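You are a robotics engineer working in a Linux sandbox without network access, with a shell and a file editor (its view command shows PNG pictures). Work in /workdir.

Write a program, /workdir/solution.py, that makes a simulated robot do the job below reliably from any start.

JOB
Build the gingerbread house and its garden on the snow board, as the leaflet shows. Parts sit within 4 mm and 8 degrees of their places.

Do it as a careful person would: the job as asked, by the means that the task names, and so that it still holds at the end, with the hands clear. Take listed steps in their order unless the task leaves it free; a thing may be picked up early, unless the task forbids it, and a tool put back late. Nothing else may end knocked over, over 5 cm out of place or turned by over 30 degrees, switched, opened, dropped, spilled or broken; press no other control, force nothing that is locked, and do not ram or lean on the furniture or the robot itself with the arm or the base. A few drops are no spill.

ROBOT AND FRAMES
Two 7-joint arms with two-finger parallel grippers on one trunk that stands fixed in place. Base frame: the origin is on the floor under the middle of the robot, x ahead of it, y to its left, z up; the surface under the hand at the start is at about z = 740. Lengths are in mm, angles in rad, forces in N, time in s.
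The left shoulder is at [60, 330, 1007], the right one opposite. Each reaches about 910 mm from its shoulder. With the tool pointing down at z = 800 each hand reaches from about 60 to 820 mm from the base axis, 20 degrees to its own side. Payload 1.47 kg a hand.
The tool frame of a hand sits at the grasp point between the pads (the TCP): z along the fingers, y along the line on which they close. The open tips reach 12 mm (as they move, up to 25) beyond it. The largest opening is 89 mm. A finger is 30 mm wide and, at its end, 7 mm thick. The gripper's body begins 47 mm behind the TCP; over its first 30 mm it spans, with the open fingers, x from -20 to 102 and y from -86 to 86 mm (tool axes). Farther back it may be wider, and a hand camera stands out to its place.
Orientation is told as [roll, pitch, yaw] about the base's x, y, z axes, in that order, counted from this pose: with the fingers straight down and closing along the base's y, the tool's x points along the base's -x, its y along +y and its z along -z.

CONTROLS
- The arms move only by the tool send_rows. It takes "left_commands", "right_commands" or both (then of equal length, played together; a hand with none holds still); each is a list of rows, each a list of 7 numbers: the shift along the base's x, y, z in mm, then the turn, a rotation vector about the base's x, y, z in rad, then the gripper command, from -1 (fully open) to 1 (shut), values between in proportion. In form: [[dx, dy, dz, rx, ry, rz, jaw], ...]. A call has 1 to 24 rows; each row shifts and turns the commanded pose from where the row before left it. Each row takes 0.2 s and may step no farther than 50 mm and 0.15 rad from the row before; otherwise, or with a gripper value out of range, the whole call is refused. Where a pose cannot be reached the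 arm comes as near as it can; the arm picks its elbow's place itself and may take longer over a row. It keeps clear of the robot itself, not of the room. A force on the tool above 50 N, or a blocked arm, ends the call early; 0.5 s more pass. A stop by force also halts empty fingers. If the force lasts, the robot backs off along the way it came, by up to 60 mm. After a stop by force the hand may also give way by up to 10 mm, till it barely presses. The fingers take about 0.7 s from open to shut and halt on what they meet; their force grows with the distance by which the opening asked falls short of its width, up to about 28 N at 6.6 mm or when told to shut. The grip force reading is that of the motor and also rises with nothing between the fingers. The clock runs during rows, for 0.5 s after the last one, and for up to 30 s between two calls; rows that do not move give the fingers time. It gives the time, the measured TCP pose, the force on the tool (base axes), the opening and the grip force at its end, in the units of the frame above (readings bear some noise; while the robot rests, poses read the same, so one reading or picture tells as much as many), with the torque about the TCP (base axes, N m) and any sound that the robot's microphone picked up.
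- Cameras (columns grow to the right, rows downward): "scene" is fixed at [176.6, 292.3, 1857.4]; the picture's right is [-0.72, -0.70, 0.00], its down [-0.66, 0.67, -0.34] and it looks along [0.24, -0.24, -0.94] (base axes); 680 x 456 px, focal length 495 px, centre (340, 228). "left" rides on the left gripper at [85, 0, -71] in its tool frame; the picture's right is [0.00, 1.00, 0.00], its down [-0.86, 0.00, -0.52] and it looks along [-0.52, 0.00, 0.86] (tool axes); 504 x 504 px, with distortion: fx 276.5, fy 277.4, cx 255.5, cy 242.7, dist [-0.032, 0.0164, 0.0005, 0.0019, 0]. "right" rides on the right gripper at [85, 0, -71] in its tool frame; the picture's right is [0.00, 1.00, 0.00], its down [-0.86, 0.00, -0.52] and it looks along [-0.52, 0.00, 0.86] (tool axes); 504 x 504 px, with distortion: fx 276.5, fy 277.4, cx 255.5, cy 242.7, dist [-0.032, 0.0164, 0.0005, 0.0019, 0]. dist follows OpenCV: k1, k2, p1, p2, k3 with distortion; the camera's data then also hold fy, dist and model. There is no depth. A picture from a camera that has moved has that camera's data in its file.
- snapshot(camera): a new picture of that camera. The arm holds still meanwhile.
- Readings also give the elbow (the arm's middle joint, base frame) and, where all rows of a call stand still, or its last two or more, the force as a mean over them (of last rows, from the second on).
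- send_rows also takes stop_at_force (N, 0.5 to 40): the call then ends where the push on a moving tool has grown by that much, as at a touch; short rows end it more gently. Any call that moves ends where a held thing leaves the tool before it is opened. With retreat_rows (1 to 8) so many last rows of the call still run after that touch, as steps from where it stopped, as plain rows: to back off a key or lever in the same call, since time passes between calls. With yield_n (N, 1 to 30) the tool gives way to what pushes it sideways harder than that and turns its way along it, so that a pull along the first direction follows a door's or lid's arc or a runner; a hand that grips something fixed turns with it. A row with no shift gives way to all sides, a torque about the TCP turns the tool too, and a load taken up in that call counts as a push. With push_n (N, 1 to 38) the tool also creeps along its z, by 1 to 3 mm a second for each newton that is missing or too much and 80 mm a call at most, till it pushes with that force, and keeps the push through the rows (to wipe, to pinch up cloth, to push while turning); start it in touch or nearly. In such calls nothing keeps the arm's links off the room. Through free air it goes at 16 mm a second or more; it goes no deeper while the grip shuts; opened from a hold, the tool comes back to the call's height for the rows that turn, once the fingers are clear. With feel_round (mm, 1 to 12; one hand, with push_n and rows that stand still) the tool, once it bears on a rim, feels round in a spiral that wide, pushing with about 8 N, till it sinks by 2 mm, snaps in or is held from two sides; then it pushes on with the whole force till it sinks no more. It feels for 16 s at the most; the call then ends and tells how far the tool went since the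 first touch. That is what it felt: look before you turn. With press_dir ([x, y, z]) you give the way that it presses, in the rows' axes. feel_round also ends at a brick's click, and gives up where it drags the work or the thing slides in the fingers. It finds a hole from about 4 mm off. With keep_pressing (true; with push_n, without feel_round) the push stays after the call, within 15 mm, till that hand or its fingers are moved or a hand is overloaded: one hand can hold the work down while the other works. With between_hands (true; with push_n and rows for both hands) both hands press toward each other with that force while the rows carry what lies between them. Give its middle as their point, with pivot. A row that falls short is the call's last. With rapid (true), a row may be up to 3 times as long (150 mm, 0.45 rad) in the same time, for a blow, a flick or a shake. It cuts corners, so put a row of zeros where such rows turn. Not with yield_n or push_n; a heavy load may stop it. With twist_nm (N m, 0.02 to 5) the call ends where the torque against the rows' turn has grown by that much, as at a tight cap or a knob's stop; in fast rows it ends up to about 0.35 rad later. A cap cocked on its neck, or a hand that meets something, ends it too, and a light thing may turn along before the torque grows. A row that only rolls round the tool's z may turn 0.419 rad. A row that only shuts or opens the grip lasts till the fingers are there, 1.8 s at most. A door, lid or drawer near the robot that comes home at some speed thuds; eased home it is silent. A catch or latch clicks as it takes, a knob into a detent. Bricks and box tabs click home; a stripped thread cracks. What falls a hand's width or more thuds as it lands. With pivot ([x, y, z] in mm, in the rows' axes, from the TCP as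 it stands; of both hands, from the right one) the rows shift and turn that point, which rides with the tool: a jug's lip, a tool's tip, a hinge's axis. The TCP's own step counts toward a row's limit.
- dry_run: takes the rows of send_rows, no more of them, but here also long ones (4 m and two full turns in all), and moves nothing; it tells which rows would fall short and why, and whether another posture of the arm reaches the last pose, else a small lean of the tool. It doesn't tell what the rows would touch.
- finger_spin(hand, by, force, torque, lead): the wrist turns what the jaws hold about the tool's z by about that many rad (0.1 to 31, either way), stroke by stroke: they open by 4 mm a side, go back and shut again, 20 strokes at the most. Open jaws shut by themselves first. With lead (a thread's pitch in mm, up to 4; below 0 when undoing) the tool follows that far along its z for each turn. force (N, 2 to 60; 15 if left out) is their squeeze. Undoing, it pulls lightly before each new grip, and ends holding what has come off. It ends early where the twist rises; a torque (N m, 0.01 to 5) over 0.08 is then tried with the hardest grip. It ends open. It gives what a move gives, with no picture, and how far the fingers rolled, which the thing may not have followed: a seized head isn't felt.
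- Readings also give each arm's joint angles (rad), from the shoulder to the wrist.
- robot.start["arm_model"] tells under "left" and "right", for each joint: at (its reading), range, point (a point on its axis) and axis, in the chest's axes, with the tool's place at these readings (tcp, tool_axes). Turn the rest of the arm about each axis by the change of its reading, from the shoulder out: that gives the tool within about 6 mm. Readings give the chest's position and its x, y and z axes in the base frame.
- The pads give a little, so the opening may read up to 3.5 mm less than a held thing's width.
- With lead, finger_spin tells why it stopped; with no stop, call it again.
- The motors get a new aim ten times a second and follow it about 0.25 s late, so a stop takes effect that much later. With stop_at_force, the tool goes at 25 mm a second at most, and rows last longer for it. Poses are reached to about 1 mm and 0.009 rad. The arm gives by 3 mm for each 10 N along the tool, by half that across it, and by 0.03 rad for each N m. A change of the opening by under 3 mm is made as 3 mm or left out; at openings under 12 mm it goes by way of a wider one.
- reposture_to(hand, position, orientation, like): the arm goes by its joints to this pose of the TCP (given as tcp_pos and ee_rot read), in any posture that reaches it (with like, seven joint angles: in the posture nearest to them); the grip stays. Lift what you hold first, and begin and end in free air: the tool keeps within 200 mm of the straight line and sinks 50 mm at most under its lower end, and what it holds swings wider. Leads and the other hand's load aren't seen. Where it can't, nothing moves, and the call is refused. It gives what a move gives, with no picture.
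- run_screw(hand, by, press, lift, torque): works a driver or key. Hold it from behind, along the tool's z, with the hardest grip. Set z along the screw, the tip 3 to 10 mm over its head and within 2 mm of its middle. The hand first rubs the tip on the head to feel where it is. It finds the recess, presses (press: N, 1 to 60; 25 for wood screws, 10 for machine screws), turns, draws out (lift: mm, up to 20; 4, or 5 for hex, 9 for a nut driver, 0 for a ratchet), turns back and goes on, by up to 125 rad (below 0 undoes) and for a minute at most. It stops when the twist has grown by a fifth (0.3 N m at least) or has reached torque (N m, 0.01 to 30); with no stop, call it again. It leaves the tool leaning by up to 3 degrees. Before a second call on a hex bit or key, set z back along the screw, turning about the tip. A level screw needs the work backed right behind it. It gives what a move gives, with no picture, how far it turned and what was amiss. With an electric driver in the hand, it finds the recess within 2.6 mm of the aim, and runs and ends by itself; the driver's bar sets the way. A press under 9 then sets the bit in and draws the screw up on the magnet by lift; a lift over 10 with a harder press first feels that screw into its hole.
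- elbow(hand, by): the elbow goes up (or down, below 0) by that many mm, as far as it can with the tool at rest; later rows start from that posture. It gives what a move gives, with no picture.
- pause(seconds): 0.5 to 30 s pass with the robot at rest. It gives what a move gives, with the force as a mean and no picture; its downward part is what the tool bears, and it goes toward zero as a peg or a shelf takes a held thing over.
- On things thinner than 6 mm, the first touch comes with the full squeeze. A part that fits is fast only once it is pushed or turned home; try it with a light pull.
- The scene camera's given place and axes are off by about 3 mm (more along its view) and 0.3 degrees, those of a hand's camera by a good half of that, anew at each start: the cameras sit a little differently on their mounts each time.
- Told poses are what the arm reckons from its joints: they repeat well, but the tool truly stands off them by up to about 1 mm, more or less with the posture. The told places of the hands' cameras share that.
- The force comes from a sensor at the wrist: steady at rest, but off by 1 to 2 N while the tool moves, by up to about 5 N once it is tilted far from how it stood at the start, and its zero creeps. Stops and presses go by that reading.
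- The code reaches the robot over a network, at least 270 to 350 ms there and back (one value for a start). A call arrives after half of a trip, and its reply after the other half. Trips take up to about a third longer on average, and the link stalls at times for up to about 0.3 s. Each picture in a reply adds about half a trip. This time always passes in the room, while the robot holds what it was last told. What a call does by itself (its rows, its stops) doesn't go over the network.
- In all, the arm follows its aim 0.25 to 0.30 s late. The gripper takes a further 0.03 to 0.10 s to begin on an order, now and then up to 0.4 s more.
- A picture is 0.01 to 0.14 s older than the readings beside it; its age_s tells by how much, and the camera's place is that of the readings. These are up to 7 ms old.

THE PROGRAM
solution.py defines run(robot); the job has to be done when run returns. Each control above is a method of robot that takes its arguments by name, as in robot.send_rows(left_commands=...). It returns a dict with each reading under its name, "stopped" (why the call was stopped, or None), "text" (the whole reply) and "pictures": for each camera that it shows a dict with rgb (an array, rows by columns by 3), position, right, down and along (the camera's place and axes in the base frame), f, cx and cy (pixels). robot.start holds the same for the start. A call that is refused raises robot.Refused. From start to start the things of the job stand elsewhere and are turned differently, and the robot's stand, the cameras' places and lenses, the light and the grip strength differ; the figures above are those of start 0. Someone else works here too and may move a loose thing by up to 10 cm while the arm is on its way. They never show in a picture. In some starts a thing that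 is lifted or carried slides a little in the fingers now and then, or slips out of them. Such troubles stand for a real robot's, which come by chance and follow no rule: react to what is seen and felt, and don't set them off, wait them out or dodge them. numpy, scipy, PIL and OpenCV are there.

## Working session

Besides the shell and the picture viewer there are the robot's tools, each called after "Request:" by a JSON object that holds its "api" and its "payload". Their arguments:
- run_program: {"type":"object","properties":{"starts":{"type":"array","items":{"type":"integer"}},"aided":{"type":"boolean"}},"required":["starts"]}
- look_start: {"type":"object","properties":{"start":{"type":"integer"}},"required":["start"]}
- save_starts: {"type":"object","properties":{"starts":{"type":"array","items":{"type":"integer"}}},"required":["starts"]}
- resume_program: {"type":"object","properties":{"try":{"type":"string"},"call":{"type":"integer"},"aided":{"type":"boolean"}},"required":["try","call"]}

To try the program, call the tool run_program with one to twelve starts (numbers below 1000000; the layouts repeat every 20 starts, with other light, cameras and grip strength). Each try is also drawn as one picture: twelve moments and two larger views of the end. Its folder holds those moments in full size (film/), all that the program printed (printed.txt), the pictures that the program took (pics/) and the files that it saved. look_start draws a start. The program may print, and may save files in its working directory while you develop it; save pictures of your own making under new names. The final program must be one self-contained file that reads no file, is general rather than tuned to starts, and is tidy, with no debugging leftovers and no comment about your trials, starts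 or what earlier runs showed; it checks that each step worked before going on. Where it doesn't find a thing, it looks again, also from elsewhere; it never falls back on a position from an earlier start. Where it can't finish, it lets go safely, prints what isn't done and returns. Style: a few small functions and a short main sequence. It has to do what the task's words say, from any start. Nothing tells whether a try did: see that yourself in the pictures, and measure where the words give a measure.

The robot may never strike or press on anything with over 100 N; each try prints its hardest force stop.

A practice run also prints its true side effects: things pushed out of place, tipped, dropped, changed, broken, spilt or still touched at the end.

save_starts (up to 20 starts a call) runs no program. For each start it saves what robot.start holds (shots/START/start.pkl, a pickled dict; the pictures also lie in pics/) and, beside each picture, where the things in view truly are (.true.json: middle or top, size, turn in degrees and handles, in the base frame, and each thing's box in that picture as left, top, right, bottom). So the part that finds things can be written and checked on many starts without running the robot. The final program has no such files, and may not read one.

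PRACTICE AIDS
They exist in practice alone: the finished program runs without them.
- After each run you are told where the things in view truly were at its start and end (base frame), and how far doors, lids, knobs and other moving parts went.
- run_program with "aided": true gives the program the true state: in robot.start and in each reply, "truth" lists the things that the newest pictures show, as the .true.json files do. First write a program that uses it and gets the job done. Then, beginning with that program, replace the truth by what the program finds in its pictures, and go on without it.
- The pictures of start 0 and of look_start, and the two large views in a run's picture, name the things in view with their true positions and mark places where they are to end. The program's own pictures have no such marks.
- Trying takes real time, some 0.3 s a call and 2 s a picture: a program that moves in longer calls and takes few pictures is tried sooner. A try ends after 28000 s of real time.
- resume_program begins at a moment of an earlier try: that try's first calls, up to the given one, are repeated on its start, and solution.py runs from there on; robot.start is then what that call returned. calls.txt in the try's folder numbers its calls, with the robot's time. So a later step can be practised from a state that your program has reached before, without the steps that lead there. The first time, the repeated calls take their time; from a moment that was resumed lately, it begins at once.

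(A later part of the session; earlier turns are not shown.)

```bash
cd /workdir && sed -n 1,290p src/e_job.py
```

```text
# ---------------------------------------------------------------- finding things

ALIKE = [{"ginger", "chocolate"}, {"wood", "baked", "yellow", "not gold"}, {"white", "snow", "striped"}, {"green"},
         {"red", "pink", "rosy", "striped"}, {"printed", "ginger"}, {"printed", "wood", "baked"}]
HOVER = 70


class Scene:
    """Where the things are, as far as the pictures have shown."""

    def __init__(self):
        self.board = Thing("snow board", [BOARD, BOARD_SIDES], at(z=BOARD_Z))
        racks = [Thing("wall rack", [WALL_RACK], at(z=RACK_Z)), Thing("garden rack", [GARDEN_RACK], at(z=RACK_Z))]
        self.leaflet = Thing("leaflet", [LEAFLET], at(z=TABLE_Z), printed=DRAWINGS,
                             blue=[(x, -12, 0) for x in range(-220, 221, 10)])
        self.parts = parts_in_order(*racks)
        self.bases = [self.board, *racks]
        self.things = [*self.bases, self.leaflet, *self.parts]

    def known(self, but=None):
        return [t for t in self.things if t is not but and (t.base if isinstance(t.base, Thing) else t).found]

    def group(self, thing):
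        """A thing, and if it is a rack, what stands in it."""
        return [thing, *(p for p in self.parts if p.base is thing is not self.board)]

    def outlines(self, view, thing):
        """A thing's outlines, without what the hand and other parts hide or may be taken for."""
        def in_front(other):
            rays = carry(other.pose, other.solids[0].inside) - view.pose[:3, 3]
            lengths, ray = np.linalg.norm(rays, axis=1), thing.middle - view.pose[:3, 3]
            return lengths[np.argmax(rays @ ray / lengths)] < np.linalg.norm(ray)

        parts = [t for t in self.known(but=thing) if isinstance(t, Part) and (
            not isinstance(thing, Part) or in_front(t) or t.solids[0].colour == thing.solids[0].colour)]
        hidden = view.hidden_by([view.hand, *((s, t.pose) for t in parts for s in t.solids)])
        floor = BOARD_Z + 1 if isinstance(thing, Part) and thing.base else 0.0
        return [outline(view, solid, thing.pose, hidden, floor) for solid in thing.solids]

    def trial(self, views, thing, pose, slack, rounds=1):
        """Fits a thing near a pose; gives the share of its outline that shows, and the better pose."""
        before, held = thing.local, isinstance(thing.base, Arm)
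        for _ in range(rounds):
            thing.put(pose, thing.base)
            frame = thing.base.pose @ at(z=15) if held else level(pose, pose[2, 3])
            outlines = [o for view in views for t in self.group(thing) for o in self.outlines(view, t)]
            motion, share = fit(outlines, frame, slack, squash=0.03 * held)
            pose = motion @ pose
        thing.local = before
        return share, pose

    def confirm(self, view, thing, slack, least=0.45, variants=(at(),)):
        """Measures a thing near where it should be, or near variants of that; tells whether the picture shows it."""
        share, pose = best(self.trial([view], thing, thing.pose @ variant, slack) for variant in variants)
        log(f"   fit {thing.name} d {vec(inv(thing.pose) @ pose)} share {share:.2f} n {fit.total}", error(thing, pose) if isinstance(thing, Part) else "")  # DEV
        record(view, thing, pose)  # DEV
        if share > least:
            thing.put(pose, thing.base)
        return share > least

    def check_hold(self, view, part):
        """Measures how a roof panel hangs in the hand; the other parts are guided by touch."""
        if part.solids[0] is ROOF:
            for drops in ((0, 5, 10), (0,)):
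                self.confirm(view, part, IN_HAND, variants=[at(z=-drop) for drop in drops])

    def check_foot(self, view, part, seat):
        """Measures where the foot of a part that can swing in the fingers stands; gives how far it was off."""
        rim, foot = seat.world(seat.rim), part.pose @ seat.tip
        reach = 12 if seat.misses else 3
        shifts = np.mgrid[0:1, -reach:reach:0.2, 0:1] if seat.side else np.mgrid[-20:20:0.2, -5:5:0.2, 0:1]
        shifts, hidden = shifts.reshape(3, -1).T @ rim[:3, :3].T, view.hidden_by([(OPENINGS, self.board.pose)])
        shift, clarity = foot_shift(view, part.solids[-1], part.pose, foot, shifts, hidden)
        log(f"   foot {(rim[:3, :3].T @ shift).round(1)} {clarity:.2f}")  # DEV
        uv = foot_shift.uv  # DEV
        if not seat.side:
            shift = shift - foot_shift(view, HOLE, rim, rim, shifts[np.linalg.norm(shifts, axis=1) < 5], 0 * hidden)[0]
            log(f"   less hole {(rim[:3, :3].T @ shift).round(1)}")  # DEV
            uv = np.r_[uv, foot_shift.uv]  # DEV
        record(view, part, part.pose, uv)  # DEV
        if clarity < 0.2:
            return 0.0 if seat.side else np.inf
        lever = (part.pose @ part.grip.tool @ at(z=fingertip(part.grip.width)))[2, 3] - foot[2, 3] + 18
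        turn = from_vector(np.r_[foot[:3, 3] + shift, np.cross(shift, [0, 0, 1 / lever])])
        part.put(turn @ at(*-foot[:3, 3]) @ part.pose, part.base)
        return np.linalg.norm(shift)

    def marks(self, thing, plan):
        """Points of a thing and of what stands on it by colour, and points of the table around it."""
        marks = {}
        for t in self.group(thing):
            for colour, points in [(t.solids[0].colour, t.solids[0].inside), *t.signs.items()]:
                marks.setdefault(colour, []).extend(carry(t.pose, points))
        margin = carry(thing.pose, thing.points)[:, None, :2] + circle(8 if any(thing.sway) else 14, sides=8)
        ring = cv2.convexHull(np.float32(margin.reshape(-1, 2)))[:, 0]
        marks.setdefault("blue", Solid("blue", slab([ring], TABLE_Z + 6, TABLE_Z + 6), spacing=1).points)
        return {colour: carry(inv(plan), np.random.default_rng(0).permutation(points)[:70]) for colour, points in marks.items()}

    def chances(self, view, thing, colours):
        """Where a view shows edges and these colours, other than on known things; those may stand in for the blue table."""
        def cover(things):
            return view.hidden_by([(s, t.pose) for t in things for s in t.solids])

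        known, hand, maps = self.known(but=thing), view.hidden_by([view.hand]), {}
        for colour in reversed(colours):
            alike = [t for t in known if t is self.leaflet or any({colour, s.colour} <= kind for kind in ALIKE for s in t.solids)]
            maps[colour] = view.maps[colour] * (1 - (P["base"] if all(thing.sway) else 0.75) * cover(alike))
        maps["blue"] = np.maximum(view.maps["blue"], cover(known) * (0.9 - view.maps[colour] * (1 - cover(alike))))
        drawn = hand.copy()
        for t in known:
            for u, v in view.project(carry(t.pose, t.points)).clip(-9, 999).round().astype(int):
                cv2.circle(drawn, (u, v), 2, 1.0, -1)
        maps = {colour: np.where(hand > 0, np.float32(0.1), m) for colour, m in maps.items()}
        return maps | {"edges": edge_map(view.rgb) * (1 - P["em"] * drawn[..., None])}

    def find(self, views, thing, near, radius, seats=()):
        """Searches pictures for a thing that is loose or in one of the seats; tells whether it was found.

        Board and racks are rather shifted than turned.
        """
        steady, before, thing.found = thing.found and not isinstance(thing, Part), thing.local, False
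        dump_find(self, views, thing, near, radius)  # DEV
        start = thing.local = thing.lying if any(thing.sway) else before
        plan = at(*carry(start, thing.points).mean(0))
        body = np.hstack([solid.edges for solid in thing.solids])[:, ::1 + len(thing.points) // 150] @ start[:3, :3].T
        body[0], marks = body[0] + (start - plan)[:3, 3], self.marks(thing, plan)
        seats = [(base, local) for base, local in seats if base]
        search = Search(views, [self.chances(view, thing, marks) for view in views], marks, plan[2, 3],
                        body, relief(self.known(but=thing)), thing.sway)

        def judge(local, doubt, base=None):
            thing.base, thing.local = base, local
            slack = IN_SLOT if base else thing.slack
            pose = self.trial(views, thing, thing.pose, slack, rounds=2)[1]
            shares = np.array([self.trial([view], thing, pose, np.minimum(slack, ROUGH))[:1] for view in views])
            place = place_of(pose @ inv(start) @ plan)[None]
            doubt *= (1.15 if slack is TUMBLED else 1) * (2 if steady and apart(before, pose)[1] > 45 else 1)
            doubt *= 1 + bool(seats) * P["far"] * np.hypot(*(place[0, :2] - near)) / radius
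            score = search.pooled(place, search.likeness(place) ** 2 * shares ** P["shp"] * search.sharpness(place) ** P["sp"])[0] / doubt
            log(f"   find {thing.name} {base and base.name} {vec(pose)} like {search.likeness(place)[:, 0].round(2)} sharp {search.sharpness(place)[:, 0].round(2)} shares {shares[:, 0].round(2)} -> {score:.2f}", error(thing, pose) if isinstance(thing, Part) else "", level=2)  # DEV
            return score, pose, base

        thing.found = True
        hints = [place_of(base.pose @ local @ at(-pitch / 4, 0, abs(pitch) / 4, roll, pitch) @ inv(start) @ plan)
                 for base, local in seats if all(thing.sway) for roll in (-20, 0, 20) for pitch in (-70, -45, -20, 0, 20, 45, 70)]
        places = search.run(near, radius, hints)
        results = [judge(at(*place) @ inv(plan) @ start, doubt) for place, doubt in places]
        thing.local = best(results)[1]
        turns = [at(*thing.middle) @ at(yaw=yaw) @ at(*-thing.middle) @ thing.pose for yaw in (90, 180, 270)]
        results += [judge(turn, 1.0) for turn in (turns if thing.slack is LOOSE else turns[1:2])]
        results += [judge(local, P["seat"], base) for base, local in seats]
        score, pose, base = best(results)
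        thing.found = score > 0.16
        thing.put(*((pose, base) if thing.found else (before, None)))
        log(f"   found {thing.name} {base and base.name} {vec(pose)} {score:.2f}", error(thing, pose) if isinstance(thing, Part) else "")  # DEV
        return thing.found

    def is_built(self, part):
        gaps = [(np.linalg.norm(carry(goal, part.solids[0].middle) - carry(part.local, part.solids[0].middle)),
                 apart(goal, part.local)[1]) for goal in part.goals]
        return part.base is self.board and any(gap < 5.5 and angle < 8 for gap, angle in gaps)

    def free_spots(self, part):
        """A few places on the table, near to a part, with room to lay it down."""
        room = 2 * cv2.distanceTransform(np.uint8(relief(self.known(but=part)) < 1), cv2.DIST_L2, 5)
        spots, chosen = np.mgrid[300:641:20, -440:441:20].reshape(2, -1).T, []
        merit = np.minimum(sample(room, cells(spots)), np.ptp(part.points, axis=0).max() / 2 + 60)
        merit -= np.hypot(*(spots - part.middle[:2]).T) / 30
        for _ in range(3):
            chosen.append(spots[merit.argmax()])
            merit[np.hypot(*(spots - chosen[-1]).T) < 110] = -np.inf
        return chosen

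    def clearance(self, tool, width, way, but):
        """The least gap between a hand and the things around it, at a pose and on its way up from there."""
        boxes = hand_boxes(width)
        corners = carry(tool, boxes[:, CORNERS])
        heights = (corners[..., 2] - TABLE_Z - sample(relief(self.bases), cells(corners))).min(1)
        if heights.min() < -1:
            return 0.0
        points = np.vstack([carry(t.pose, np.r_[s.points[::2], s.inside[::2]]) for t in self.known(but) for s in t.solids])
        points = points[(np.linalg.norm(points - tool[:3, 3], axis=1) < 330) & (points[:, 2] > corners[..., 2].min() + 1.2)]
        points = np.vstack([carry(inv(way(tool, height)), points) for height in (0, 25, 50)])
        outside = np.maximum(boxes[:, None, :3] - points, points - boxes[:, None, 3:])
        return np.linalg.norm(outside.clip(0), axis=2).min(initial=heights[4:].min() - 10)


def best(results):
    return max(results, key=lambda result: result[0])


# ---------------------------------------------------------------- building

class Builder:
    """Carries the parts to the board."""

    def __init__(self, robot):
        self.arms, self.scene = [Arm(robot, "left"), Arm(robot, "right")], Scene()

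    def use(self, arm):
        for other in self.arms:
            if other is not arm:
                other.park()

    def overview(self, arm, pose):
        self.use(arm)
        if all(part.base is not arm for part in self.scene.parts):
            arm.set_width(89)
        arm.travel(pose @ DOWN)
        return arm.look()

    def survey(self):
        """Finds what is missing on the table, from further places if need be."""
        for x, y in ((375, 170), (500, 330), (300, 100)):
            views = [self.overview(arm, at(x, y * arm.sign, 1180, yaw=12 * arm.sign)) for arm in self.arms[::-1]]
            for thing in self.scene.things:
                if not thing.found:
                    self.scene.find(views, thing, (520, 0), 650)
            if all(thing.found for thing in self.scene.things):
                break

    def look_around(self, part):
        """Searches for a part from three sides of where it was last; tells whether it was found."""
        spot, scene = part.middle[:2], self.scene
        arm = self.arms[int(spot[1] < 0)]
        views = [self.overview(arm, arm.viewpoint(spot, turn)) for turn in (30, 150, 270)]
        part.lose()
        for base in scene.bases:
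            if np.hypot(*(base.middle[:2] - spot)) < 200:
                scene.confirm(views[0], base, LOOSE)
        return scene.find(views, part, spot, 250, [(scene.board, part.goals[0]), part.home])

    def recover(self, part):
        """Finds a part that is not where it should be."""
        if not self.look_around(part):
            self.survey()
            if not (part.found and self.look_around(part)):
                raise Failure("it is not to be seen")

    def cost(self, arm, part, grip, *poses, opening=8, way=lifted):
        """How awkward it is to have a part in this grip at these poses, to open further there, and to come from above."""
        tools = [pose @ grip.tool for pose in poses]
        if tools[0][2, 2] > -0.45:
            return np.inf
        strain = arm.posture(tools[0])[1] + arm.posture(lifted(tools[-1], HOVER))[1]
        gap = min(self.scene.clearance(tool, grip.width + opening, way, part) for tool in tools) if strain < np.inf else 0
        return strain + np.exp(-gap / 3) if gap > 1 else np.inf

    def plan(self, part, source, grips, seats):
        """The cost, arm, grip and seat that suit both ends of a part's way best."""
        options = [(np.inf, None, None, None)]
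        for arm in self.arms:
            for grip in grips:
                taking = self.cost(arm, part, grip, source, opening=14, way=withdrawn) + grip.drawback
                if taking < min(option[0] for option in options):
                    options += [(taking + self.cost(arm, part, grip, *seat.poses()), arm, grip, seat) for seat in seats]
        return min(options, key=lambda option: option[0])

    def locate(self, arm, thing):
        """Measures a loose thing from where the hand is, searching for it if need be; gives the view if it stayed."""
        expected, view, scene = thing.pose, arm.look(), self.scene
        if isinstance(thing, Part):
            seen = scene.confirm(view, thing, thing.slack, 0.45 if any(thing.sway) else 0.65)
        else:
            seen = scene.confirm(view, thing, CLOSE, 0.7) or scene.confirm(view, thing, LOOSE)
        if seen or scene.find([view], thing, thing.middle[:2], 130):
            return view if max(apart(expected, thing.pose)) < 15 else None
        self.survey()
        if not thing.found:
            raise Failure(f"the {thing.name} is not to be seen")

    def approach(self, part, grips, seats):
        """Brings a hand over a part, till the part is seen where the hand expects it."""
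        for _ in range(4):
            cost, arm, grip, seat = self.plan(part, part.pose, grips, seats)
            if arm is None:
                part.lose()
                raise Failure("no grip reaches both its place and its goal")
            log(f"  plan {part.name}: {arm.side} cost {cost:.2f} grip {grips.index(grip)} goal {vec(seat.goal)}")  # DEV
            self.use(arm)
            arm.set_width(grip.opening)
            arm.travel(lifted(part.pose @ grip.tool, HOVER))
            view = self.locate(arm, part.base or part)
            if view:
                if part.base and not self.scene.confirm(view, part, IN_SLOT, 0.35, [at(roll=lean) for lean in (0, -6, 6)]):
                    part.lose()
                    raise Failure("it is not in its place")
                return arm, grip, seat
```

```bash
cd /workdir && sed -n 290,540p src/e_job.py; cat src/f_dev.py; cat make.py ed.py
```

```text
                return arm, grip, seat
        raise Failure("it does not stay in place")

    def pick(self, arm, part, grip):
        tool = part.pose @ grip.tool
        arm.feel(withdrawn(tool, 45), step=10, force=5)
        if arm.feel(withdrawn(tool, 3), force=3):
            raise Failure("the fingers met something on the way down")
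        arm.move(tool)
        if not arm.grip(grip.width, grip.force):
            raise Failure("the fingers missed it")
        if part.solids[0] is CANE:
            self.scene.things.append(Thing("candy stick's rest", [CANE_REST], level(part.pose, RACK_Z)))
            self.scene.things[-1].found = True
        part.base, part.local, part.grip = arm, inv(grip.tool), grip
        arm.move(lifted(arm.pose, 16), step=4)
        arm_drop(part)  # DEV

    def press(self, arm, part, pose, **options):
        """Moves a held part toward a pose, till it bears with a force that its grip can take."""
        options = {"step": part.grip.force / 9, "force": 1 + part.grip.force / 4.5} | options
        arm.feel(pose @ inv(part.local), **options)
        if not arm.holds:
            raise Failure("it slipped out of the fingers")

    def touch(self, arm, part, seat, aim, depth):
        """Lowers a part gently till it stands, and gives its offset.  A stop above the rim is tried again."""
        for _ in range(3):
            before = seat.offset(part.pose)[2]
            self.press(arm, part, seat.pose(*aim, -depth), step=0.45, force=1.5, yield_n=1.2)
            offset = seat.offset(part.pose)
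            log(f"   touch {aim} at {offset.round(1)} F {arm.force()}")  # DEV
            if offset[2] < 1 or before - offset[2] < 0.7:
                break
        return offset

    def back_off(self, arm, part, seat, height):
        arm.move(seat.shifted(arm.pose, 0, 0, height - seat.offset(part.pose)[2]), step=5)

    def hover(self, arm, part, seat):
        """Carries a part over its seat; tells whether the seat's base is seen there."""
        arm.travel(lifted(seat.pose() @ inv(part.local), HOVER))
        view = self.locate(arm, seat.base)
        log(f"   hand {part.name} pinch {arm.pinch} width {arm.width}", error(part))  # DEV
        if view:
            self.scene.check_hold(view, part)
            arm.move(lifted(seat.pose() @ inv(part.local), 35))
        return bool(view)

    def gauge(self, arm, part, seat):
        """Sets a part down beside its hole, to learn where its foot is; tells whether the base has stayed."""
        self.press(arm, part, seat.pose(*seat.beside, 12), step=4, force=2)
        height, view = self.touch(arm, part, seat, seat.beside, 8)[2], arm.look()
        stayed = self.scene.confirm(view, seat.base, CLOSE)
        log(f"   gauge {seat.offset(part.pose).round(1)}", error(part))  # DEV
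        part.put(lifted(part.pose, -seat.offset(part.pose)[2]), arm)
        swing = self.scene.check_foot(view, part, seat) if part.grip.width > 10 and seat.base is self.scene.board else 0
        if stayed and (height < -6 or swing > 10):
            raise Failure("it hangs askew in the fingers")
        return stayed

    def find_hole(self, arm, part, seat):
        """Dips a part's tip where the hole is likeliest, till it sinks in."""
        for _ in range(8):
            aim = seat.next_aim()
            arm.move(lifted(arm.pose, 3.5), seat.pose(*aim, 2.5) @ inv(part.local), step=4)
            x, y, z = self.touch(arm, part, seat, aim, 5)
            if z < -2.5:
                return True
            part.put(lifted(part.pose, -np.clip(z, -0.4, 0.4)), arm)
            seat.misses.append((x, y, 0.85))
        return False

    def right_up(self, arm, part, seat):
        """Slides a plate's corner to the end of the slot, and turns the plate upright about it."""
        self.press(arm, part, seat.shifted(part.pose, 7.5 * seat.side, 0, 0.4), step=0.6, force=2.5)
        log(f"   slide {seat.offset(part.pose).round(1)} F {arm.force()}")  # DEV
        edge = at(*carry(part.pose @ seat.tip, [0, 0, 4]), yaw=heading(seat.base.pose))
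        self.press(arm, part, edge @ at(z=-4) @ inv(seat.tip), step=1.2, yield_n=1.2)
        log(f"   upright {vec(inv(seat.world(seat.goal)) @ part.pose)} F {arm.force()}")  # DEV

    def push_home(self, arm, part, seat):
        """Pushes a part down, giving way to what guides it; tells whether it came to its goal."""
        short = seat.offset(part.pose)[2] + seat.depth
        for _ in range(3):
            self.press(arm, part, seat.shifted(part.pose, 0, 0, -short - 5), yield_n=1.2)
            before, short = short, seat.offset(part.pose)[2] + seat.depth
            log(f"   push {vec(inv(seat.world(seat.goal)) @ part.pose)} F {arm.force()}")  # DEV
            if short < 1.5 or before - short < 1:
                break
        return short < max(4, 0.3 * seat.depth)

    def slot_in(self, arm, part, seat):
        if not (self.gauge(arm, part, seat) and self.find_hole(arm, part, seat)):
            return False
        if seat.side:
            self.right_up(arm, part, seat)
        return self.push_home(arm, part, seat)

    def lower_in(self, arm, part, seat):
        """Lowers a part onto those that guide it, and tries beside that where it stands on a rim."""
        self.press(arm, part, seat.pose(0, 0, 12), step=3, force=2)
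        view = arm.look()
        if not self.scene.confirm(view, seat.base, CLOSE):
            return False
        self.scene.check_hold(view, part)
        for _ in range(8):
            aim, height = seat.next_aim(), seat.offset(part.pose)[2]
            self.press(arm, part, seat.pose(*aim, height), step=0.6, force=2)
            if height > 0:
                self.touch(arm, part, seat, aim, 1)
            log(f"   aim {aim} at {seat.offset(part.pose).round(1)}", error(part))  # DEV
            if self.push_home(arm, part, seat):
                return True
            seat.misses.append((*aim, 0.85))
            self.back_off(arm, part, seat, seat.offset(part.pose)[2] + 3)
        return False

    def release(self, arm, part, base):
        part.put(part.pose, base)
        arm.set_width(arm.width + 9)
        arm.move(arm.pose @ at(z=-30) if part.solids[0] is ROOF else lifted(arm.pose, 30), step=10)
        arm.move(lifted(arm.pose, 40))

    def set_down(self, arm, part, seat):
        """Lays a held part on the table, or fits it into its seat."""
        if seat.base is None:
            arm.travel(lifted(seat.goal @ inv(part.local), 40))
            self.press(arm, part, lifted(seat.goal, 12), step=4, force=2)
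            self.press(arm, part, lifted(seat.goal, -3), step=0.8, force=2)
            return self.release(arm, part, None)
        for _ in range(4):
            if self.hover(arm, part, seat):
                if (self.slot_in if seat.in_hole else self.lower_in)(arm, part, seat):
                    return self.release(arm, part, seat.base)
                self.back_off(arm, part, seat, 14)
                seat.misses = [(x, y, 0.7 * certainty) for x, y, certainty in seat.misses]
        raise Failure("it does not go in")

    def table_seats(self, part, stance):
        stance = at(*-carry(stance, part.solids[0].middle)[:2]) @ stance
        return [Seat(part, None, at(*spot, yaw=yaw) @ stance)
                for spot in self.scene.free_spots(part) for yaw in range(0, 360, 45)]

    def put_back(self, arm, part, source):
        """Frees the hand of a part: into the slot that it came from, or else onto a free place of the table."""
        seats = [source] if source.base else self.table_seats(part, part.lying)
        cost, seat = min(((self.cost(arm, part, part.grip, *seat.poses()), seat) for seat in seats), key=lambda o: o[0])
        if cost < np.inf:
            self.set_down(arm, part, seat)

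    def transfer(self, part, grips, seats):
        """Takes a part to one of the seats."""
        arm, grip, seat = self.approach(part, grips, seats)
        source = Seat(part, part.base, part.local)
        try:
            self.pick(arm, part, grip)
            self.set_down(arm, part, seat)
        except Failure as trouble:
            log("   FAIL transfer", trouble, arm.pinch, arm.width)  # DEV
            grip.drawback += 0.5
            if part.base is arm and arm.holds:
                arm.move(lifted(arm.pose, 15), step=5)
                self.put_back(arm, part, source)
            raise
        return arm, seat

    def check(self, arm, part, seat):
        """Looks whether a part has stayed where it was put."""
        part.local = seat.goal
        if seat.base:
            view = arm.look()
            self.scene.confirm(view, seat.base, CLOSE)
            if not self.scene.confirm(view, part, ON_BOARD, 0.3):
                part.lose()

    def stages(self, part):
        """Grips and seats for a part: first its goal, then places that are ever further from that."""
        grips, board = part.grips + part.turning_grips, self.scene.board
        yield part.grips, [Seat(part, board, goal) for goal in part.goals]
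        if part.solids[0] in SPANS:
            steady = [grip for grip in grips if grip.width < 10 or part.solids[0] is not GABLE]
            yield steady, self.table_seats(part, at(z=TABLE_Z))
            yield part.grips, [Seat(part, board, stand) for stand in part.stands]
        yield grips, self.table_seats(part, part.lying)

    def next_stage(self, part):
        """The best stage that a part can be brought to, with those of its seats from which it goes on well."""
        later = []
        for grips, seats in self.stages(part):
            if later:
                costs = [min(self.plan(part, seat.world(seat.goal), *stage)[0] for stage in later) for seat in seats]
                seats = [seat for seat, cost in zip(seats, costs) if cost < min(costs) + 1]
            if self.plan(part, part.pose, grips, seats)[0] < (np.inf if part.base else 5.5):
                break
            later.append((grips, seats[::1 + len(seats) // 12]))
        return grips, seats

    def advance(self, part):
        """Takes the next step toward having a part at its goal."""
        if not (part.base or part).found:
            return self.survey() if part.base else self.recover(part)
        arm, seat = self.transfer(part, *self.next_stage(part))
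        self.check(arm, part, seat)

    def build(self, part):
        """Builds a part in, beginning anew after a mishap; tells whether it is at its goal."""
        for _ in range(12):
            log(f"== {part.name}")  # DEV
            try:
                self.advance(part)
            except Failure as trouble:
                print(f"Trouble with the {part.name}: {trouble}")
                log("   FAIL", trouble, error(part))  # DEV
                self.let_go()
            if self.scene.is_built(part):
                return True
        return False

    def let_go(self):
        """Sets down what a hand still holds, right where it is, and takes the hands up."""
        for arm in self.arms:
            with suppress(Failure):
                for part in self.scene.parts:
                    if part.base is arm:
                        part.lose()
                        if arm.holds:
                            arm.feel(lifted(arm.pose, TABLE_Z - arm.pose[2, 3]), step=3)
            with suppress(Failure):
                if arm.pose[2, 3] < 1000:
                    arm.set_width(arm.width + 9)
                    arm.feel(lifted(arm.pose, 70), force=10)


def run(robot):
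    robot = Logged(robot)  # DEV
    builder = Builder(robot)
    builder.survey()
    roofs = [p for p in builder.scene.parts if p.solids[0] is ROOF]
    if (roofs[0].middle[1] > roofs[1].middle[1]) != (builder.scene.board.pose[1, 0] < 0):
        roofs[0].goals, roofs[1].goals = roofs[1].goals, roofs[0].goals
    for index, part in enumerate(builder.scene.parts):
        if not wanted(builder, index): continue  # DEV
        if not builder.build(part):
            print("Not built in:", ", ".join(p.name for p in builder.scene.parts[index:]))
            if give_up(builder, part): continue  # DEV
            break
    for arm in builder.arms:
        with suppress(Failure):
            arm.park()
    finish(robot, builder)  # DEV


# DEV-BEGIN
import os, pickle, warnings
warnings.simplefilter("ignore")
np.set_printoptions(precision=2, suppress=True, linewidth=200)
STATE = {"t": 0.0, "pic": 0, "calls": 0, "truth": {}, "records": []}
LOG = open("log.txt", "w") if os.environ.get("NOLOG") is None else None
LOG2 = open("log2.txt", "w") if LOG else None
def log(*a, level=1):
    if LOG or os.environ.get("NOLOG") != "0": print(f"[{STATE['t']:6.1f} c{STATE['calls']} p{STATE['pic']}]", *a, file=LOG if level == 1 else LOG2, flush=True)
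def vec(p):
    return np.r_[p[:3, 3], Rotation.from_matrix(p[:3, :3]).as_euler("xyz", degrees=True)].round(1)
class Logged:
    def __init__(s, robot): s.robot, s.start, s.Refused = robot, robot.start, robot.Refused
    def __getattr__(s, name):
        def call(**kw):
            STATE["calls"] += 1
            if name == "send_rows" and STATE.get("drop") is not None:
                key = [k for k in kw if k.endswith("commands")][0]; rows = kw[key]; n = min(STATE["drop"], len(rows) - 1); STATE["drop"] = None
                wide = float(np.interp(STATE["dropw"] + 12, JAW_WIDTHS, JAW_COMMANDS))
                getattr(s.robot, name)(**{key: rows[:n - 1] + [[*r[:6], wide] for r in rows[n - 1:n + 2]]})
                r = s.robot.send_rows(**{key: [[0, 0, 0, 0, 0, 0, rows[0][6]]] * 3}); r["stopped"] = f"test drop in row {n} of {len(rows)}"
            else: r = getattr(s.robot, name)(**kw)
            STATE["t"] = r.get("t", STATE["t"])
            if name == "snapshot":
                STATE["pic"] += 1
                if r.get("truth"): STATE["truth"] = r["truth"]
            if r["stopped"] and "as much as was asked" not in r["stopped"]: log("   STOP", name, r["stopped"])
            extra = [l for l in r["text"].split("\n") if l and not l.startswith(("t:", "left_", "right_", "chest", "stopped", "every row", "left joints allow", "right joints allow"))]
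            if extra and name not in ("snapshot", "dry_run"): log("   TEXT", [e[:200] for e in extra])
            return r
        return call
def truth(robot): return [(t["name"], t["centre"], t["yaw"], t["tilt"]) for t in STATE["truth"]]
def dots(view):
    out = [np.zeros((0, 3), np.float32)]
    for colour, uv, n in fit.outlines:
        o, c = edge_offsets(view, colour, uv, n, 2)
        out.append(np.c_[uv, c & (np.abs(o) < 1)].astype(np.float32))
    return np.vstack(out)
BOARDS = {0: (415.0, 99.0), 1: (426.0, -66.0), 2: (407.0, 52.0), 3: (506.0, -10.0), 4: (467.0, 92.0), 5: (483.0, 38.0), 6: (510.0, -63.0), 7: (431.0, 6.0), 8: (449.0, 100.0), 9: (525.0, -2.0), 10: (453.0, 2.0), 11: (377.0, 68.0), 12: (424.0, 61.0), 13: (471.0, 8.0), 14: (516.0, 88.0), 15: (479.0, 57.0), 16: (385.0, 15.0), 17: (464.0, 63.0), 18: (555.0, 96.0), 19: (396.0, 40.0)}
GARDEN=[4,8,9,10,11,12,13]
CONFIG = {0: dict(only=[0,1,2,3,14,15], drop=[0,2,14]), 1: dict(only=[0,1,2,3,14,15], drop=[1,3,15]), 2: dict(only=[0,1,2,3,14], drop=[0,3,14]), 3: dict(only=[0,1,2,3,15], drop=[1,2,15]),
  4: dict(only=[0,1,2,3], drop=[0,1,2]), 5: dict(only=[0,1,5,6,7], drop=[0,6,7]), 6: dict(only=[4,8,9,10,14,15], drop=[4,8]), 7: dict(only=GARDEN, drop=[4,9,11,13]),
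  8: dict(only=GARDEN, drop=[4,8,10,12]), 9: dict(only=GARDEN, drop=[9,11,12]), 10: dict(only=GARDEN, drop=[8,10,13]), 11: dict(only=GARDEN, drop=[4,10,12,13])}
def config(builder):
    if "cfg" not in STATE:
        b = builder.scene.board.pose[:2, 3]; key = min(BOARDS, key=lambda k: np.hypot(*(b - BOARDS[k])))
        STATE["cfg"], STATE["parts"] = CONFIG.get(key, {}), builder.scene.parts; STATE["rng"] = np.random.default_rng(int(b[0] * 1000)); log("layout", key, STATE["cfg"])
    return STATE["cfg"]
def wanted(builder, index): return index in config(builder).get("only", range(16))
def give_up(builder, part):
    log("GIVE UP", part.name)
    if not part.found: builder.scene.things.remove(part)
    return bool(config(builder))
def arm_drop(part):
    index = STATE["parts"].index(part)
    if index in STATE["cfg"].get("drop", []):
        STATE["cfg"]["drop"].remove(index); STATE["drop"] = int(STATE["rng"].choice([3, 4, 4, 5, 5, 6, 7])); STATE["dropw"] = part.grip.width
def dump_find(scene, views, thing, near, radius):
    if not LOG: return
    STATE.setdefault("finds", []).append(dict(index=scene.things.index(thing), near=near, radius=radius, truth=STATE["truth"],
        things=[(t.name, t.pose, scene.things.index(t.base) if isinstance(t.base, Thing) else None, t.found, t.sway) for t in scene.things],
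        views=[(v.pic, v.gains, v.pose, v.width, v.hand[1]) for v in views]))
    pickle.dump(STATE["finds"], open("finds.pkl", "wb"))
def record(view, thing, pose, uv=None):
    STATE["records"].append(dict(pic=STATE["pic"], name=thing.name, prior=thing.pose, pose=pose, view=view.pose, tool=view.hand[1], dots=dots(view) if uv is None else np.c_[uv, np.ones(len(uv))], foot=uv is not None))
    if LOG: pickle.dump(STATE["records"], open("records.pkl", "wb"))
TRUE_NAME = {"gable": "gable wall", "door": "chocolate door panel", "fence": "biscuit fence", "lower tree": "lower tree piece", "upper tree": "upper tree piece"}
def error(part, pose=None):
    pose = part.pose if pose is None else pose
    name = TRUE_NAME.get(part.name, TRUE_NAME.get(part.name.split()[-1], part.name))
    pts = np.vstack([s.points for s in part.solids]); mid = carry(pose, (pts.min(0) + pts.max(0)) / 2)
    ts = [t for t in STATE["truth"] if t["name"] == name]
    if not ts: return "true: -"
    t = min(ts, key=lambda t: np.linalg.norm(t["centre"] - mid))
    return f"true: {(pose[:3, :3].T @ (t['centre'] - mid)).round(1)} yaw {(t['yaw'] - heading(pose) + 90) % 180 - 90:.0f} tilt {t['tilt']}/{np.degrees(np.arccos(pose[2, 2])):.0f}"
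def finish(robot, builder):
    robot.snapshot(camera="scene")
    log("END", truth(robot))
    pickle.dump(STATE["truth"], open("end.pkl", "wb"))
    print(" \n" * 1200)
# DEV-END
import glob,re,sys
s=''.join(open(f).read() for f in sorted(glob.glob('/workdir/src/*.py')))
if 'final' in sys.argv:
    s=re.sub(r'\n*# DEV-BEGIN.*?# DEV-END\n','\n',s,flags=re.S)
    s=''.join(l for l in s.splitlines(True) if '# DEV' not in l)
open('/workdir/solution.py','w').write(s); compile(s,'solution.py','exec'); print(s.count('\n'),'lines')
def sub(path, old, new, count=1):
    s=open(path).read(); assert old in s, (path, old[:60]); open(path,'w').write(s.replace(old,new,count))
def cut(path, a, b, new):
    s=open(path).read(); i=s.index(a); j=s.index(b,i) if b else len(s); open(path,'w').write(s[:i]+new+s[j:])
A,B,C,D,E,F='src/a_geometry.py','src/b_vision.py','src/c_arm.py','src/d_things.py','src/e_job.py','src/f_dev.py'
```

```bash
cd /workdir; ls runs | tail -30; grep -n -B12 -A14 "joint 1" runs/022_start126/log.txt | cut -c1-260 | head -70
```

```text
020_start100
020_start101
020_start106
020_start108
020_start111
020_start117
021_start102
021_start103
021_start107
021_start109
021_start110
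021_start112
021_start113
021_start114
021_start115
021_start116
021_start118
021_start119
022_start120
022_start121
022_start122
022_start123
022_start124
022_start125
022_start126
022_start127
022_start128
022_start129
022_start130
022_start131
110-[1342.7 c673 p97]    touch [0. 0.] at [ 0.1  0.5 -4.6] F [ 0.3 -0.7 -0.1]
111-[1345.6 c674 p97]    slide [-4.2  0.4 -4.4] F [ 0.4 -0.4  0. ]
112-[1347.9 c675 p97]    upright [ 1.3  0.1  7.8 -0.1 -0.1 -0.1] F [ 0.3 -0.8 -0.3]
113-[1349.9 c676 p97]    push [ 1.2 -0.6 -0.1 -0.  -0.  -0.1] F [ 0.2 -1.1  0.4]
114-[1355.9 c681 p98]    fit snow board d [ 0.1  0.1 -0.2  0.  -0.1  0. ] share 1.00 n 705 
115-[1355.9 c681 p98]    fit lower tree d [ 0.1 -1.1  1.2 -0.6  0.4 -0.5] share 0.83 n 112 true: [ 1.4 -0.1 -0.5] yaw 0 tilt 0/1
116-[1355.9 c681 p98] == lower tree
117-[1355.9 c681 p98]   plan lower tree: right cost 0.35 grip 9 goal [113. -22. -12.   0.   0.   0.]
118-[1369.7 c687 p99]    fit garden rack d [ 2.1  0.6 -0.3 -0.1 -0.1 -0.2] share 0.69 n 402 
119-[1369.7 c687 p99]    fit garden rack d [ 2.5  0.6 -0.  -0.  -0.1 -0.2] share 0.71 n 402 
120-[1369.7 c687 p99]    fit lower tree d [-0.2 -0.1  0.1  0.3 -0.   0. ] share 0.71 n 62 true: [-1.8 -0.6 -0.9] yaw 0 tilt 0/0
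121-[1379.1 c692 p99]    grip 0.8 width 6.5 force 25.1
122:[1389.9 c696 p99]    TEXT ['right hand out of reach, approached as far as the arm can: row 9 (row 9: joint 1 at its end (1 is at the shoulder); short by 15.0 mm and 0.087 rad)']
123-[1389.9 c696 p99]    FAIL transfer the right arm fell short by 160 mm and 17 degrees 24.9 6.5
124-[1391.8 c697 p99]    FAIL the right arm fell short by 6 mm and 1 degrees true: [-152.6   28.2 -269.5] yaw 14 tilt 0/14
125-[1416.7 c703 p99] == lower tree
126-[1448.6 c721 p102]    fit snow board d [-1.2  1.3 -0.1  0.  -0.1 -0. ] share 0.94 n 1467 
127-[1448.6 c721 p102]    found lower tree None [ 555.6   -3.7  761.5   90.1    0.  -110.8] 0.70 true: [0.4 1.5 0.8] yaw -0 tilt 90/90
128-[1448.6 c721 p102] == lower tree
129-[1448.6 c721 p102]   plan lower tree: right cost 3.54 grip 18 goal [113. -22. -12.   0.   0.   0.]
130-[1461.1 c726 p103]    fit lower tree d [-0.3  0.1  0.1 -0.  -0.1 -0. ] share 0.67 n 180 true: [0.8 1.4 0.7] yaw -0 tilt 90/90
131-[1470.6 c731 p103]    grip 0.8 width 43.9 force 8.9
132-[1473.1 c733 p103]    grip 1.5 width 39.6 force 0.4
133-[1476.1 c735 p103]    grip 2.2 width 38.3 force 0.0
134-[1476.1 c735 p103]    FAIL transfer the fingers missed it 0.0 38.3
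135-[1476.1 c735 p103]    FAIL the fingers missed it true: [0.8 1.4 0.7] yaw -0 tilt 90/90
136-[1481.1 c737 p103] == lower tree
```

```bash
cd /workdir && grep -n "==\|FAIL\|push\|fit lower\|fit upper\|found\|plan" runs/022_start127/log.txt | cut -c1-220 | sed -n 1,70p
```

```text
1:[  22.7 c14 p2]    found snow board None [432.7   5.5 758.2   0.1  -0.  -88.6] 0.87 
2:[  22.7 c14 p2]    found wall rack None [541.9 292.9 757.6  -0.   -0.  -75.2] 0.50 
3:[  22.7 c14 p2]    found garden rack None [ 448.1 -283.6  757.3    0.1   -0.1  -90.3] 0.55 
4:[  22.7 c14 p2]    found leaflet None [ 643.5 -128.8  739.7   -0.2   -0.2  -90.7] 0.37 
5:[  22.7 c14 p2]    found roof panel None [ 295.9 -252.4  739.9   -0.     0.   -92.5] 0.70 true: [-0.6  3.   0.1] yaw -0 tilt 0/0
6:[  22.7 c14 p2]    found roof panel None [ 342.5  318.5  740.1   -0.     0.  -150.3] 0.61 true: [-1.5  0.3 -0.1] yaw 0 tilt 0/0
7:[  22.7 c14 p2]    found candy stick None [602.4   8.7 758.    0.    0.   89.4] 0.44 true: -
8:[  22.7 c14 p2]    found red lollipop None [ 265.7 -117.7  749.2    0.    78.1  136.6] 0.72 true: [-2.5 -2.4 -0.8] yaw 86 tilt 78/78
9:[  22.7 c14 p2]    found yellow lollipop None [ 585.7 -459.3  750.5   -0.    78.2   15.6] 0.60 true: [-0.2 -0.1  3.1] yaw 89 tilt 78/78
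11:[  22.7 c14 p2] == door
12:[  22.7 c14 p2]   plan door: right cost 0.60 grip 0 goal [  0. -35. -12.   0.   0.   0.]
18:[  77.6 c31 p3]    FAIL transfer test drop in row 4 of 18 0.0 25.9
19:[  77.6 c31 p3]    FAIL test drop in row 4 of 18 true: [   0.5   -2.  -246.3] yaw 0 tilt 0/0
20:[  77.6 c31 p3] == door
22:[ 106.4 c48 p6]    found door None [ 430.6 -228.3  759.2   90.1    0.   -90.9] 0.66 true: [-0.8  1.9 -1.4] yaw 1 tilt 90/90
23:[ 106.4 c48 p6] == door
24:[ 106.4 c48 p6]   plan door: left cost 3.86 grip 6 goal [  0. -35. -12.   0.   0.   0.]
41:[ 193.0 c86 p9]    push [ 1.9 -2.   0.8  0.1  0.1  0.4] F [ 0.2 -0.7  0.4]
44:[ 199.2 c91 p10] == lower tree
45:[ 199.2 c91 p10]   plan lower tree: right cost 0.41 grip 9 goal [-113.  -22.  -12.    0.    0.  180.]
47:[ 214.0 c98 p11]    fit lower tree d [-0.1 -0.1  0.   0.  -0.   0.3] share 0.83 n 58 true: [-1.3  0.3  0.4] yaw 0 tilt 0/0
58:[ 267.3 c122 p13]    push [ 0.8 -0.1  0.5 -0.   0.3  0.1] F [-0.1 -0.9  1. ]
60:[ 273.3 c127 p14]    fit lower tree d [ 0.   0.2 -0.   0.  -0.4  0.1] share 0.97 n 120 true: [ 0.4 -0.6  0.8] yaw -1 tilt 0/0
61:[ 273.3 c127 p14] == lower tree
62:[ 273.3 c127 p14]   plan lower tree: right cost 0.40 grip 9 goal [113. -22. -12.   0.   0. 180.]
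64:[ 287.6 c133 p15]    fit lower tree d [-0.1 -0.1  0.   0.1 -0.   0. ] share 0.84 n 59 true: [-0.1  0.9  0.5] yaw 0 tilt 0/0
68:[ 306.0 c143 p15]    FAIL transfer test drop in row 5 of 24 20.9 0.0
69:[ 306.0 c143 p15]    FAIL test drop in row 5 of 24 true: [  10.5   -0.6 -242.7] yaw -8 tilt 0/0
70:[ 306.0 c143 p15] == lower tree
72:[ 338.9 c161 p18]    found lower tree garden rack [ 428.8 -330.7  746.1   -1.7   -0.4  -90.1] 0.33 true: [-2.5  1.2  5.4] yaw 2 tilt 15/2
73:[ 338.9 c161 p18] == lower tree
74:[ 338.9 c161 p18]   plan lower tree: right cost 0.66 grip 0 goal [113. -22. -12.   0.   0.   0.]
77:[ 355.3 c167 p19]    fit lower tree d [ 0.  -0.8 -0.   1.5 -0.   0.2] share 0.55 n 58 true: [-1.5  0.9  5.2] yaw 2 tilt 15/0
87:[ 402.8 c188 p21]    push [ 3.7 -0.3  9.7 -0.1  7.5 -0.2] F [-0.6  0.   2.3]
88:[ 404.0 c189 p21]    push [ 4.  -0.5  9.2 -0.1  7.5 -0.2] F [ 0.1 -0.1  0.2]
97:[ 437.0 c204 p23]    push [ 4.3  0.3  7.2 -0.3  0.3 -0.1] F [ 0.1 -0.2 -0.1]
106:[ 470.7 c219 p25]    push [ 4.7 -0.6  7.4 -0.1  0.  -0.2] F [0.3 0.1 0.8]
115:[ 503.6 c234 p27]    push [ 4.  -0.1  7.1 -0.3 -0.2  0.2] F [-0.1 -0.2  0.3]
116:[ 505.7 c235 p27]    FAIL transfer it does not go in 24.8 5.9
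125:[ 541.2 c251 p29]    push [ 4.5  0.   5.6  0.2  0.1 -0.1] F [0.2 0.1 0.2]
126:[ 542.4 c252 p29]    push [ 4.2  0.   5.5  0.2  0.1 -0.1] F [0.2 0.1 0.1]
135:[ 575.4 c267 p31]    push [ 5.1 -0.3  5.5  0.4  0.  -0. ] F [0.4 0.1 0.8]
136:[ 576.6 c268 p31]    push [ 4.9 -0.3  5.5  0.4  0.  -0. ] F [0.6 0.1 0.1]
145:[ 609.8 c283 p33]    push [ 5.   0.4  5.9  0.5  0.  -0.1] F [0.3 0.2 0.1]
146:[ 611.0 c284 p33]    push [ 5.   0.4  5.8  0.5 -0.1 -0.1] F [ 0.1  0.6 -0.1]
155:[ 643.4 c299 p35]    push [ 5.4  0.3  5.7  0.3  0.  -0. ] F [ 0.1  0.2 -0.1]
156:[ 644.7 c300 p35]    push [ 5.1  0.4  5.7  0.3  0.  -0. ] F [0.1 0.3 0. ]
157:[ 646.8 c301 p35]    FAIL it does not go in true: [ -5.2  -8.7 -10.2] yaw -0 tilt 9/0
158:[ 654.4 c304 p35] == lower tree
160:[ 681.8 c320 p38]    found lower tree garden rack [ 428.5 -332.8  747.2   -3.3    0.1  -90.2] 0.38 true: [1.1 0.6 5.4] yaw 0 tilt 18/3
161:[ 681.8 c320 p38] == lower tree
162:[ 681.8 c320 p38]   plan lower tree: right cost 0.77 grip 4 goal [113. -22. -12.   0.   0. 180.]
165:[ 699.0 c326 p39]    fit lower tree d [ 0.2 -0.   0.  -5.7 -0.   0. ] share 0.57 n 60 true: [ 1.3 -5.   4.8] yaw 0 tilt 18/9
166:[ 703.5 c328 p39]    FAIL transfer the fingers met something on the way down 0.0 27.8
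167:[ 703.5 c328 p39]    FAIL the fingers met something on the way down true: [ 1.3 -5.   4.8] yaw 0 tilt 18/9
168:[ 708.5 c330 p39] == lower tree
169:[ 708.5 c330 p39]   plan lower tree: right cost 0.99 grip 13 goal [113. -22. -12.   0.   0.   0.]
171:[ 722.9 c336 p40]    fit lower tree d [ 0.1  0.2  0.  -0.6  0.   0. ] share 0.60 n 64 true: [-0.9 -6.   4.7] yaw -0 tilt 18/10
172:[ 727.4 c338 p40]    FAIL transfer the fingers met something on the way down 0.1 27.8
173:[ 727.4 c338 p40]    FAIL the fingers met something on the way down true: [-0.9 -6.   4.7] yaw -0 tilt 18/10
174:[ 732.7 c340 p40] == lower tree
175:[ 732.7 c340 p40]   plan lower tree: right cost 1.13 grip 12 goal [113. -22. -12.   0.   0.   0.]
178:[ 742.0 c345 p41]    fit lower tree d [ 0.  -0.7 -0.1  8.1  0.  -0. ] share 0.33 n 110 true: [-0.3 -0.7  6.1] yaw 0 tilt 18/2
179:[ 742.0 c345 p41]    FAIL it is not in its place true: [ -5.1  37.  -27.8] yaw -90 tilt 18/90
180:[ 747.7 c347 p41] == lower tree
182:[ 781.8 c365 p44]    found lower tree garden rack [ 429.2 -332.   746.5   -2.9   -0.   -90.2] 0.33 true: [2.  0.1 6. ] yaw 0 tilt 18/3
183:[ 781.8 c365 p44] == lower tree
184:[ 781.8 c365 p44]   plan lower tree: right cost 0.86 grip 12 goal [113. -22. -12.   0.   0.   0.]
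187:[ 794.2 c370 p45]    fit lower tree d [-0.1  0.1  0.   4.2 -0.   0.1] share 0.85 n 59 true: [0.9 0.3 6.4] yaw -0 tilt 18/1
198:[ 844.0 c393 p47]    push [ 4.5  0.3  6.8 -0.1  0.3 -0.1] F [0.2 1.  0.3]
```

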